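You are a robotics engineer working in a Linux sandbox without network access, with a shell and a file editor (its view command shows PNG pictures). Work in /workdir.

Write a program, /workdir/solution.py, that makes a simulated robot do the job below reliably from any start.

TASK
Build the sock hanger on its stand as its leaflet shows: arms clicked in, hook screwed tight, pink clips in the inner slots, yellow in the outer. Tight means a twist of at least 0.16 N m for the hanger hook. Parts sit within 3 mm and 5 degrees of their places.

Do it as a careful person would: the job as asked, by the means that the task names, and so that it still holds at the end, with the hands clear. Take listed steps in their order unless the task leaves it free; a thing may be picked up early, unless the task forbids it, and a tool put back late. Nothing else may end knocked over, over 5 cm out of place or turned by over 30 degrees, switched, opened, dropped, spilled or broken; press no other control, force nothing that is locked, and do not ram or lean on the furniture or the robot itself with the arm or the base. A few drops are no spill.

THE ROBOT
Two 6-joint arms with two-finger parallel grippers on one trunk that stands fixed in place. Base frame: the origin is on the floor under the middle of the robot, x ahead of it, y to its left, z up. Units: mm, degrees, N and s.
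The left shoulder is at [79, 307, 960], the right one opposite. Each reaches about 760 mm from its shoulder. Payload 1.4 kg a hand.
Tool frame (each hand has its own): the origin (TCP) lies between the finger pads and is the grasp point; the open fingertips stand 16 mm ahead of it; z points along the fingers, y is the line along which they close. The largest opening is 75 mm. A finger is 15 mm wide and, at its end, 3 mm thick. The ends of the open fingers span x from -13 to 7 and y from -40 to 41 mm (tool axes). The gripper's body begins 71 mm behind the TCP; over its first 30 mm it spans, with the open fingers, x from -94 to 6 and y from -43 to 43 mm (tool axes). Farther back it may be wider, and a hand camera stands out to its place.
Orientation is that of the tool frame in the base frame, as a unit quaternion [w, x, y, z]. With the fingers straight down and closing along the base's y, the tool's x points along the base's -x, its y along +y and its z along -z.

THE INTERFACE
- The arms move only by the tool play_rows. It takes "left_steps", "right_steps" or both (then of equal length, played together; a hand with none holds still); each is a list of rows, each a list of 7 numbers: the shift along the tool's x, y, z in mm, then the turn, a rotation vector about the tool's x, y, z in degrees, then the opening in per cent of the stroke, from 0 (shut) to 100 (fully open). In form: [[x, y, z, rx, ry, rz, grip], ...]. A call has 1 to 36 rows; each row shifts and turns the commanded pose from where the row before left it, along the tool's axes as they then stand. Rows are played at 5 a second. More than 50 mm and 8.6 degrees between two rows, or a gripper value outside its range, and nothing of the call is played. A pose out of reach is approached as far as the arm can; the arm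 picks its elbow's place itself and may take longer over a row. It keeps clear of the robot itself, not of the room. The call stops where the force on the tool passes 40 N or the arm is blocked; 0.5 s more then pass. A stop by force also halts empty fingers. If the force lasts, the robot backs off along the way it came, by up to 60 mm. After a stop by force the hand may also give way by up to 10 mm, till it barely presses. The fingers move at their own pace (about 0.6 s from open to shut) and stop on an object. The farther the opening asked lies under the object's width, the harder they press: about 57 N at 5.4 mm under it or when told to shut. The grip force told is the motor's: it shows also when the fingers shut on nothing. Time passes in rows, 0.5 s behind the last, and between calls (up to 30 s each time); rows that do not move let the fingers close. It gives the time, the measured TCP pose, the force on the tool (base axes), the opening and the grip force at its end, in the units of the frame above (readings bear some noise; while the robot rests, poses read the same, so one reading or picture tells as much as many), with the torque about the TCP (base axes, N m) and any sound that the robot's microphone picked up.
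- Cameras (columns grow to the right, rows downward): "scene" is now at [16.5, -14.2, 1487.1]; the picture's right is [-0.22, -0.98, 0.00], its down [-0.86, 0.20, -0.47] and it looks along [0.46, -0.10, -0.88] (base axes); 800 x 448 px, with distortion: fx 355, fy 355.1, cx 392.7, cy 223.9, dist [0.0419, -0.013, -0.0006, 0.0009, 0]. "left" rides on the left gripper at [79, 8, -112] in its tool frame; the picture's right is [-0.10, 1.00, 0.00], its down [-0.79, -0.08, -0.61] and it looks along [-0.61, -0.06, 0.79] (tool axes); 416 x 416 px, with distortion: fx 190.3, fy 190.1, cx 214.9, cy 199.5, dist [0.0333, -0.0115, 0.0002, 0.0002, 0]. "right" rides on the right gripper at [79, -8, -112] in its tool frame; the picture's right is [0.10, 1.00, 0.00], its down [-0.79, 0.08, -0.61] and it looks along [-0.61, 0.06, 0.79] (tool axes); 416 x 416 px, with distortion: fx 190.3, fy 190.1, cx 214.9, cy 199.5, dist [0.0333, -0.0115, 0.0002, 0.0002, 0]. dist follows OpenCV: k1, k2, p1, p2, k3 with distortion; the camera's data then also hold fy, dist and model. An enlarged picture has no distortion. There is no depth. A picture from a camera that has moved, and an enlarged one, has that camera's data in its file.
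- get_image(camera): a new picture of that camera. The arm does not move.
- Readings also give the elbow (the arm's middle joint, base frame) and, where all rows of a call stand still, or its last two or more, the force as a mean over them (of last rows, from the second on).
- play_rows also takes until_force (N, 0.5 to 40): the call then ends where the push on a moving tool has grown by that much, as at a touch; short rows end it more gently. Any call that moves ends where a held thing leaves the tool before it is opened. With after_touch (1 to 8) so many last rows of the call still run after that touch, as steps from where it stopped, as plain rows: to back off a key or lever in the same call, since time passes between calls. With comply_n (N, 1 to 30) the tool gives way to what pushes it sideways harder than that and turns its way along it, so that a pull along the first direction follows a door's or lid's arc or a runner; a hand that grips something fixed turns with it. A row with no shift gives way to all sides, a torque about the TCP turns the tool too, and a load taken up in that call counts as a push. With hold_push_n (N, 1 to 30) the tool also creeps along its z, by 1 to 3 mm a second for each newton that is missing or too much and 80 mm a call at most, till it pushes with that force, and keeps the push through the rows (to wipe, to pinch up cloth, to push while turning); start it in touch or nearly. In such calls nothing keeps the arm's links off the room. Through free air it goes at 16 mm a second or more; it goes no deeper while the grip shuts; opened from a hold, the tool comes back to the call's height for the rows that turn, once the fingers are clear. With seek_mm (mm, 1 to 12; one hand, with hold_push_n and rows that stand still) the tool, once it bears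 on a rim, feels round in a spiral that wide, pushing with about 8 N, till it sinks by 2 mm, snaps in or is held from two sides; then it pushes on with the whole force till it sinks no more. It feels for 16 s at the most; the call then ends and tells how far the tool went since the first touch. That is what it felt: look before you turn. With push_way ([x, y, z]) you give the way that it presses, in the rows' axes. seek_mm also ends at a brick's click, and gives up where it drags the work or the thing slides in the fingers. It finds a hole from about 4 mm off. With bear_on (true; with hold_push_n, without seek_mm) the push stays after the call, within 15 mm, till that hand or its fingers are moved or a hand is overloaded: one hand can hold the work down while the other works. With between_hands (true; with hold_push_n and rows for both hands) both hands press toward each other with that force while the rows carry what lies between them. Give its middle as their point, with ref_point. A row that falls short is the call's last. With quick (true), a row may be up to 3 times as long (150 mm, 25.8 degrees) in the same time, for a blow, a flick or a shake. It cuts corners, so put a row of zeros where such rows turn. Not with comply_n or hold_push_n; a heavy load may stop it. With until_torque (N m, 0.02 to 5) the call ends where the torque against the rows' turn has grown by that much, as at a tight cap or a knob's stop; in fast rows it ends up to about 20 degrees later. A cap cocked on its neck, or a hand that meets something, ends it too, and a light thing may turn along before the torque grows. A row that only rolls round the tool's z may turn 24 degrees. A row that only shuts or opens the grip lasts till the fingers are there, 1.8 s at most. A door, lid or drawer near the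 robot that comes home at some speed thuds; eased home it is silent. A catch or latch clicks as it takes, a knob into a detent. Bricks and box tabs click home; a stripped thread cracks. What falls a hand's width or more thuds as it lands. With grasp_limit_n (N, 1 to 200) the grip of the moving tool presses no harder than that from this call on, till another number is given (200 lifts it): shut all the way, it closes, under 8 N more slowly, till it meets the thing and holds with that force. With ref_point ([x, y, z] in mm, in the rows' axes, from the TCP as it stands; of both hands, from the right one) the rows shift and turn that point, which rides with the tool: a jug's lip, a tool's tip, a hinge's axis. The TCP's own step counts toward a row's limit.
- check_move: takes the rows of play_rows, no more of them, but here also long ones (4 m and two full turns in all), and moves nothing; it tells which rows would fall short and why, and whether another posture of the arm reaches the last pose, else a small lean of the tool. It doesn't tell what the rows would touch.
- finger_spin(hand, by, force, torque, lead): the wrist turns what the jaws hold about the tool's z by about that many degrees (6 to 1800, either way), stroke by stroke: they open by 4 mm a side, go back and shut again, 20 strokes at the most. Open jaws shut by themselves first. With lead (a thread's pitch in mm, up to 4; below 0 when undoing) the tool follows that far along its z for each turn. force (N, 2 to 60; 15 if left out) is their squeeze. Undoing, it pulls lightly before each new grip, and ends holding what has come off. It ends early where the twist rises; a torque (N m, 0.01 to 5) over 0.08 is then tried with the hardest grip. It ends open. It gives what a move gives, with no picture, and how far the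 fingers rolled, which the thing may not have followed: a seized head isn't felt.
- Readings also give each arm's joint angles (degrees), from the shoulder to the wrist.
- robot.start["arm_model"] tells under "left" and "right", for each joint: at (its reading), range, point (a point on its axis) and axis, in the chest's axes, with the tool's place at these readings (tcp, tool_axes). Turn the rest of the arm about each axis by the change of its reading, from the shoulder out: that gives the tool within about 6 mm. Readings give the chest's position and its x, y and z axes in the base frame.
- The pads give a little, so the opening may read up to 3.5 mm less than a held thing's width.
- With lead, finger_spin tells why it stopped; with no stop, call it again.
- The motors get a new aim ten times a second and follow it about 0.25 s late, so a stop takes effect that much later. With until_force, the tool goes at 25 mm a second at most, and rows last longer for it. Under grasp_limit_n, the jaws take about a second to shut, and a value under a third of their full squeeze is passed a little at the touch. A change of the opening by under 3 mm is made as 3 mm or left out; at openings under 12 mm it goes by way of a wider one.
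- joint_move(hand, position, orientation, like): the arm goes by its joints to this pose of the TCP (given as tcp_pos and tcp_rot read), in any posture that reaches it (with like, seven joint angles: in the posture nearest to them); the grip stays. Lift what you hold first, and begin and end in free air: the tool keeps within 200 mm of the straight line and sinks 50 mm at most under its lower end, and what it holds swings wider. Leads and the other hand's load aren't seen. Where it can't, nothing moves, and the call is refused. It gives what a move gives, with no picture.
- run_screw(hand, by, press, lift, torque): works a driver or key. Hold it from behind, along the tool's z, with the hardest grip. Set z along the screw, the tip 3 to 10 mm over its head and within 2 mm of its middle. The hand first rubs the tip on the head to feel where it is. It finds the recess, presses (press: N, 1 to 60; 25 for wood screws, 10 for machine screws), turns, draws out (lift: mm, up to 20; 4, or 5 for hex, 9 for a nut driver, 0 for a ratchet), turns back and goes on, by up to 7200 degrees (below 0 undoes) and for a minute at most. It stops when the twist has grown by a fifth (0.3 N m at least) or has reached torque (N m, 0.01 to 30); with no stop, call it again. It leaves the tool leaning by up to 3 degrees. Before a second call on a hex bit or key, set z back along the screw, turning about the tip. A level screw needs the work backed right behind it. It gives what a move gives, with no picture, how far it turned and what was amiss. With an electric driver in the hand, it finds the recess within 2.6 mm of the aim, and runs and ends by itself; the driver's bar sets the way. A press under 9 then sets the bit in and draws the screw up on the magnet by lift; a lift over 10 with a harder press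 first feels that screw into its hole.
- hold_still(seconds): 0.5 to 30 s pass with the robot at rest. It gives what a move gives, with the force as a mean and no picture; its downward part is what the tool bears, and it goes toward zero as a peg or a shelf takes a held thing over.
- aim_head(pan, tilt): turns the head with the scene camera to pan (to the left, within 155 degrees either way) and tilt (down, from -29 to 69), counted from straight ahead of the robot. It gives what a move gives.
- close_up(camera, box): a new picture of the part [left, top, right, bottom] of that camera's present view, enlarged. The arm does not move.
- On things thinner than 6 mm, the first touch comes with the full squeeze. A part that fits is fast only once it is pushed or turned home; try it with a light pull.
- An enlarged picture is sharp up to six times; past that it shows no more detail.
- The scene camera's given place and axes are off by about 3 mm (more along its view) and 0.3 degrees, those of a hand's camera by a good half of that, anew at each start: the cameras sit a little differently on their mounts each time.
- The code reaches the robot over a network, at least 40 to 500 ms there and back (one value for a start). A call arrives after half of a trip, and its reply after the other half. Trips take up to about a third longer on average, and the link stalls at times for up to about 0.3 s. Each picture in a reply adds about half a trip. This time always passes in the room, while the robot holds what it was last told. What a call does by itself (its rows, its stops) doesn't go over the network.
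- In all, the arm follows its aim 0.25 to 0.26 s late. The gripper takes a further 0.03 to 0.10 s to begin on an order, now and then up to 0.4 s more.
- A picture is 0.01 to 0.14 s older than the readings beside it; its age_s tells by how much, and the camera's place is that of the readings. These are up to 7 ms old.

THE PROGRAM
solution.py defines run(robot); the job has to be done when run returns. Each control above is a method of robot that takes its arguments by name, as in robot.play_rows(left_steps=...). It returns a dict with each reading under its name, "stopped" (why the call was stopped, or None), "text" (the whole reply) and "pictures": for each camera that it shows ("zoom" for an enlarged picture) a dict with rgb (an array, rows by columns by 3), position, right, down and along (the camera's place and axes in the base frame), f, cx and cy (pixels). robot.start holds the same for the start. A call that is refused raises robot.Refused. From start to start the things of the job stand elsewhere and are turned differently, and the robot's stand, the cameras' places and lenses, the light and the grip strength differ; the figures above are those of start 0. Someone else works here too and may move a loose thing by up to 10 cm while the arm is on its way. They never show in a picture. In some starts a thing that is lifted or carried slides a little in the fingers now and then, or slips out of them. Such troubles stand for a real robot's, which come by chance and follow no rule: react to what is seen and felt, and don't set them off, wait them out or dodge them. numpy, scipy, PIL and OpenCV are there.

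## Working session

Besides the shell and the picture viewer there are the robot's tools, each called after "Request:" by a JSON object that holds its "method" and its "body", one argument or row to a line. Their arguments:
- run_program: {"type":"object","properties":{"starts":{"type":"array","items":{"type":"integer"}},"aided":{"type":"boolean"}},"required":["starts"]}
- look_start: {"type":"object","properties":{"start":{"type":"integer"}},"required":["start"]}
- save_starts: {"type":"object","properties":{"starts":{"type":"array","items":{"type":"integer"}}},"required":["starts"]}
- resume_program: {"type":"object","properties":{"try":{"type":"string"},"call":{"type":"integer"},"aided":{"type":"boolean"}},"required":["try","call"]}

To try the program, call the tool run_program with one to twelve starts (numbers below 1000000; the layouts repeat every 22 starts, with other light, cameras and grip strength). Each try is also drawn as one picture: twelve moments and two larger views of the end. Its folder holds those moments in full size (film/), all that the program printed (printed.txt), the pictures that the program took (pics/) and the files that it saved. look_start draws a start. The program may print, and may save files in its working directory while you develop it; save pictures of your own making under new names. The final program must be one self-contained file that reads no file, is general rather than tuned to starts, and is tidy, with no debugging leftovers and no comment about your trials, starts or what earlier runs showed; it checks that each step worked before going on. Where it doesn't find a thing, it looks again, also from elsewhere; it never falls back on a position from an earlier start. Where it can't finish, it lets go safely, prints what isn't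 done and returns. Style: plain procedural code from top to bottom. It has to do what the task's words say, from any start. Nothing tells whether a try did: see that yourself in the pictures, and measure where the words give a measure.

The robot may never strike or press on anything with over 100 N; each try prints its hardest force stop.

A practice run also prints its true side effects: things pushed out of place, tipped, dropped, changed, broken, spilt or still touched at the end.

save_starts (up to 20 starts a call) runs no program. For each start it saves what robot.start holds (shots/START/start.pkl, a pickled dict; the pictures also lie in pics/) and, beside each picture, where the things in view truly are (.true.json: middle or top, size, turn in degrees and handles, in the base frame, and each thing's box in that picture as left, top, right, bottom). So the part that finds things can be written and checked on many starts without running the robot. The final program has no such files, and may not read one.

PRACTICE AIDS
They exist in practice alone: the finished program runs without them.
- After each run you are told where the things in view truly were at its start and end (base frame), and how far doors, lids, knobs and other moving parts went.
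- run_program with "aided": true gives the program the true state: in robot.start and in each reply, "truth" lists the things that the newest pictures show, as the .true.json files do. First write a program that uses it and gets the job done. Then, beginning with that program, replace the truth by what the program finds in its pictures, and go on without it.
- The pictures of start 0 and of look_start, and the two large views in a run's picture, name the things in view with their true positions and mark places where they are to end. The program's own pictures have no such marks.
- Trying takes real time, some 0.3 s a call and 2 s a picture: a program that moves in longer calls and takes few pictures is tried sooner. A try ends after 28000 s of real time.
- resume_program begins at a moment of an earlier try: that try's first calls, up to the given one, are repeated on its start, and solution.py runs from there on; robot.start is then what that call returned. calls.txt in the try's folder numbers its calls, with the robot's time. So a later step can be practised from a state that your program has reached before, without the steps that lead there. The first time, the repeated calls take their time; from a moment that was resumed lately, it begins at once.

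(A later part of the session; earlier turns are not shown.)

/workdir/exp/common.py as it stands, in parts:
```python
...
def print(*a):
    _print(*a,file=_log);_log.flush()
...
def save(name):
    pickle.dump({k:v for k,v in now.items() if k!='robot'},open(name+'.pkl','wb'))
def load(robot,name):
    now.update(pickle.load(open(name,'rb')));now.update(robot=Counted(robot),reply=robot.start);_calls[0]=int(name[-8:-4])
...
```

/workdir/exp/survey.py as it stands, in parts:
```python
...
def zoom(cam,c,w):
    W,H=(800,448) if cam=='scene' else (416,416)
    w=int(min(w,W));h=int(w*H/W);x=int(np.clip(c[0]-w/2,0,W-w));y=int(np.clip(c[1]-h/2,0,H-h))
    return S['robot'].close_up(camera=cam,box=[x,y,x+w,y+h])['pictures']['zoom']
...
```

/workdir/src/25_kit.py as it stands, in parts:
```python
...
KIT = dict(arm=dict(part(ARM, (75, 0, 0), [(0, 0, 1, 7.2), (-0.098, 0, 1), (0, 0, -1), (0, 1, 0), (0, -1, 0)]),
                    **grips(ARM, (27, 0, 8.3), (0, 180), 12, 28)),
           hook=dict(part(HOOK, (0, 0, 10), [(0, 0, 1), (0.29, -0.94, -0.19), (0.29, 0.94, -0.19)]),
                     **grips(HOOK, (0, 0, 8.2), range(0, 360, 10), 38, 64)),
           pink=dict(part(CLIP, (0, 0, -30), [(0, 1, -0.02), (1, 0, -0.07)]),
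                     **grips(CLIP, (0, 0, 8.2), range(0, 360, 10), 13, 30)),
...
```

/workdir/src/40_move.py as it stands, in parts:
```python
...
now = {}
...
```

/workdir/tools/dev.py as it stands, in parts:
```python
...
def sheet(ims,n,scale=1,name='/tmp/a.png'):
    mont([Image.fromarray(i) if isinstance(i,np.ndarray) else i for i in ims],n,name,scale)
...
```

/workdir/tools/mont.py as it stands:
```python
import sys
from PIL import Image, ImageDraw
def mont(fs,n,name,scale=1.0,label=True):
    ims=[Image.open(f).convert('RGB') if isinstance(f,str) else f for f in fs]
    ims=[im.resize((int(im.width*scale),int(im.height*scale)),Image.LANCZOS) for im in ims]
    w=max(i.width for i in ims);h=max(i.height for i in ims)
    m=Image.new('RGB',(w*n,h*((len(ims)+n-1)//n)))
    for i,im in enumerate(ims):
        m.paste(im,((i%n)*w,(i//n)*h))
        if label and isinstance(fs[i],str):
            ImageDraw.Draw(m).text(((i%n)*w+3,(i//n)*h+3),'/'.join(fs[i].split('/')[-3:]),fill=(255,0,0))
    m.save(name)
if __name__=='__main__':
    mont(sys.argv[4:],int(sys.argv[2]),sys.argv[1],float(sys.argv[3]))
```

```bash
cd /workdir; ls runs/029_start1/film | tr '\n' ' '; ls runs/029_start1/*.pkl | tr '\n' ' '; python3 - <<'E'
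exec(open('/workdir/tools/dev.py').read())
now.update(pickle.load(open('/workdir/runs/029_start1/at0403.pkl','rb')))
for t in now['things']:
    if t['kind']=='arm':print(t['frame'])
print([r[:3,2:].T for r in KIT['arm']['rests']])
fs=sorted(glob.glob('/workdir/runs/029_start1/pics/*zoom.png'))[-9:]
sheet([Image.open(f) for f in fs],3,0.6)
E
```

```text
00_0s.png 01_24s.png 02_49s.png 03_79s.png 04_100s.png 05_127s.png 06_159s.png 07_199s.png 08_257s.png 09_320s.png 10_397s.png 11_481s.png runs/029_start1/at0050.pkl runs/029_start1/at0150.pkl runs/029_start1/at0187.pkl runs/029_start1/at0208.pkl runs/029_start1/at0237.pkl runs/029_start1/at0273.pkl runs/029_start1/at0295.pkl runs/029_start1/at0323.pkl runs/029_start1/at0344.pkl runs/029_start1/at0381.pkl runs/029_start1/at0394.pkl runs/029_start1/at0403.pkl [[ -0.01  -0.01  -1.   545.19]
 [ -1.     0.     0.01 346.4 ]
 [  0.     1.    -0.01 731.69]
 [  0.     0.     0.     1.  ]]
[array([[  0. ,   0. ,   1. ],
       [-75. ,   0. ,  17.5]]), array([[  0.1 ,   0.  ,   1.  ],
       [-74.64,   0.  ,  13.32]]), array([[  0.,  -0.,  -1.],
       [-75.,   0.,   9.]]), array([[  0.,  -1.,   0.],
       [-75.,   0.,  12.]]), array([[  0.,   1.,   0.],
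       [-75.,   0.,   9.]])]
```

View /tmp/a.png

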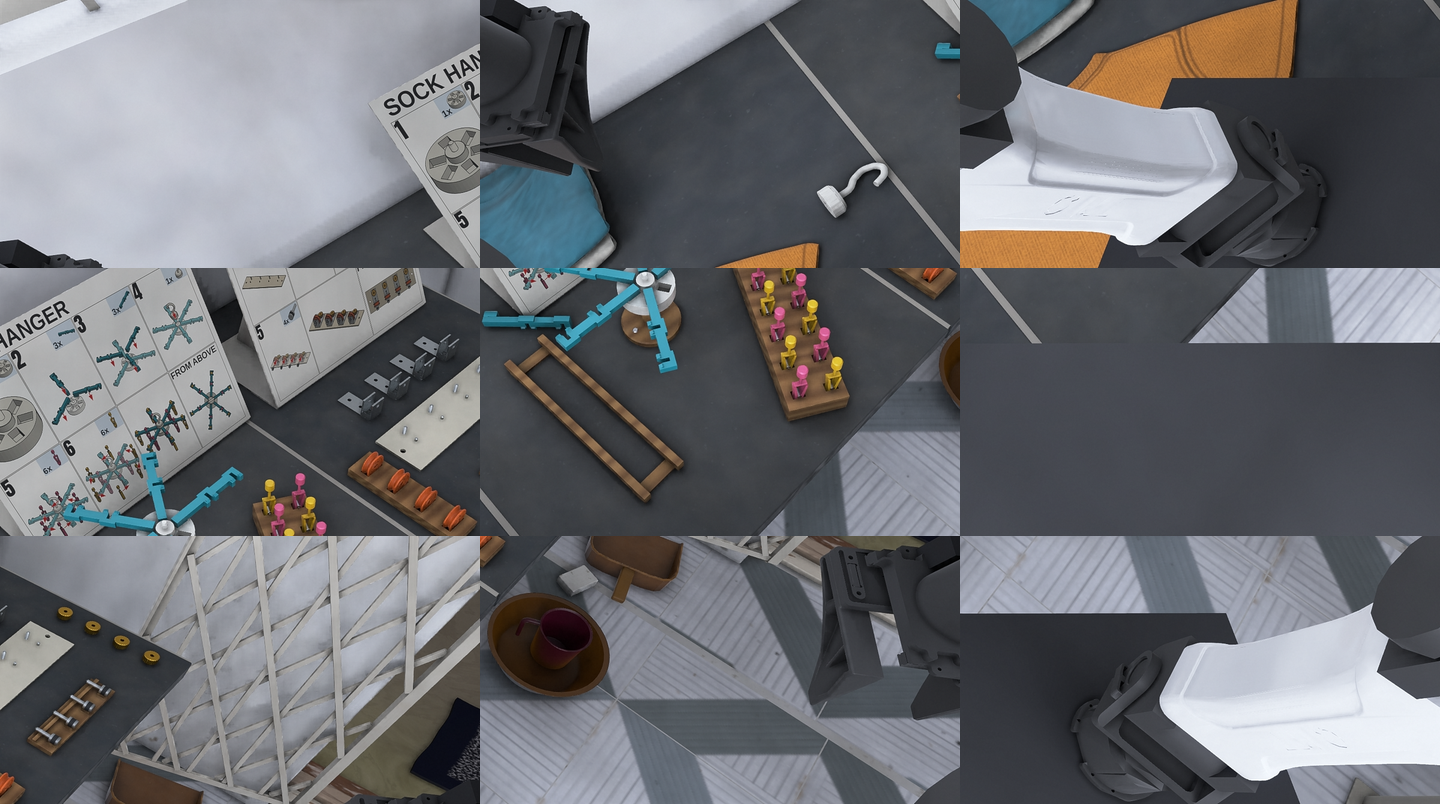

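```bash
cd /workdir; for s in 4 6; do grep '^stroke' runs/029_start$s/log.txt | tail -14 | cut -d' ' -f2-7 | tr '\n' '|'; echo; grep '^stroke' runs/029_start$s/log.txt | awk '{printf "%s ", $6}'; echo; grep -A7 '^stroke' runs/029_start$s/log.txt | tail -7 | sed 's/  */ /g' | cut -c1-150; done
```

```text
14 -43 -58 9.8 -5.0 0.08|15 102 -65 9.78 -5.2 0.05|15 94 -73 9.65 -5.1 0.07|15 86 -81 9.64 -5.3 0.06|15 78 -89 9.55 -5.3 0.11|15 70 -98 9.36 -5.0 0.04|15 63 -105 9.43 -5.3 0.09|15 55 -112 9.46 -5.5 0.1|15 47 -121 9.55 -5.6 0.08|15 39 -129 9.44 -5.8 0.05|15 31 -136 9.39 -6.6 0.13|15 23 -144 9.53 -7.6 0.22|15 16 -151 9.59 -8.5 0.25|15 8 -159 9.74 -9.9 0.33|
-5.2 -5.3 -4.9 -5.3 -5.5 -5.1 -5.0 -5.2 -5.5 -5.3 -4.9 -5.2 -5.2 -5.1 -5.0 -4.7 -5.3 -5.0 -5.0 -4.5 -4.6 -4.6 -4.8 -4.5 -4.9 -4.3 -4.3 -4.1 -5.7 -5.8 -5.6 -5.5 -5.5 -5.4 -4.3 -4.4 -4.4 -4.5 -4.3 -4.7 -5.1 -5.3 -4.9 -4.8 -4.8 -4.6 -5.1 -5.1 -5.0 -4.8 -4.6 -4.7 -5.0 -5.2 -5.1 -5.3 -5.3 -5.0 -5.3 -5.5 -5.6 -5.8 -6.6 -7.6 -8.5 -9.9 
 fit 209 see_hub r 0.76 609 [ 0.61 -1.58 0.95 0.13 -0.07 9.52]
 fit 210 see_hook r 0.81 343 [ 0.03 -0.09 -0.17 0.04 -0.06 1.93]
--- call 678 real 845
1148.7 pink hole [ 455. -177. 802.] left -> slot ('pink', 0) [1.2, 0.0, 0.0, 0.0, 0.0, 0.0]
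 fit 211 find l 0.8 306 [ 0.94 -2.46 -1.4 0.99 -0.39 1.44]
 fit 212 find l 0.77 311 [-0.9 -0.93 -0.07 0.02 -0.11 -0.41]
 fit 213 in_hand l 0.82 329 [-1.05 -1.81 1.79 -0.55 0.88 1.04]
11 20 -117 9.75 -6.2 0.1|11 12 -124 9.78 -5.7 0.11|11 3 -133 9.92 -6.3 0.07|11 -5 -142 9.96 -6.5 0.13|11 -13 -150 9.94 -6.4 0.11|11 -22 -158 9.97 -5.9 0.12|11 -30 -166 9.93 -5.7 0.09|11 -38 -174 9.84 -6.3 0.13|11 -45 178 9.76 -7.3 0.19|11 -53 171 9.73 -8.2 0.25|11 -59 165 9.76 -9.7 0.27|12 23 170 9.65 -3.8 0.07|12 16 164 9.71 -9.1 0.28|12 9 157 9.71 -11.5 0.43|
-5.4 -5.9 -5.4 -5.5 -5.7 -5.7 -5.8 -6.0 -5.4 -5.9 -5.8 -5.9 -5.6 -5.8 -5.6 -6.0 -5.7 -5.9 -5.5 -6.0 -5.8 -5.9 -5.8 -5.8 -6.1 -6.1 -6.6 -6.7 -6.2 -5.9 -6.6 -6.5 -6.7 -6.3 -6.0 -5.8 -5.8 -5.7 -6.0 -2.2 -6.2 -6.1 -5.3 -5.9 -5.6 -5.6 -6.0 -6.2 -6.9 -6.5 -6.2 -5.7 -6.3 -6.5 -6.4 -5.9 -5.7 -6.3 -7.3 -8.2 -9.7 -3.8 -9.1 -11.5 
 fit 190 see_hub r 0.22 615 [ 3.24 0.42 -3.76 0.08 -0.46 4.67]
 fit 191 see_hub r 0.7 641 [ 0.7 -0.26 1.43 -0.48 -0.15 9.97]
 fit 192 see_hook r 0.72 374 [-0.16 0.17 -0.29 -0.2 -0.17 2.63]
--- call 557 real 597
766.8 pink hole [ 525. -296. 803.] right -> slot ('pink', 0) [1.0, 0.0, 0.0, 0.0, 0.0, 0.0]
 fit 193 find r 0.89 162 [-1.99 -2.12 -0.89 0.34 -0.48 -0.42]
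 fit 194 find r 0.77 152 [-0.72 -0.57 -0.04 -0.92 0.31 4.82]
```

```bash
cd /workdir; python3 - <<'E'
from PIL import Image
im=Image.open('runs/029_start4/film.png');print(im.size)
w,h=im.size;im.crop((0,int(h*0.55),w,h)).save('/tmp/a.png')
E
```

```text
(1280, 1000)
```

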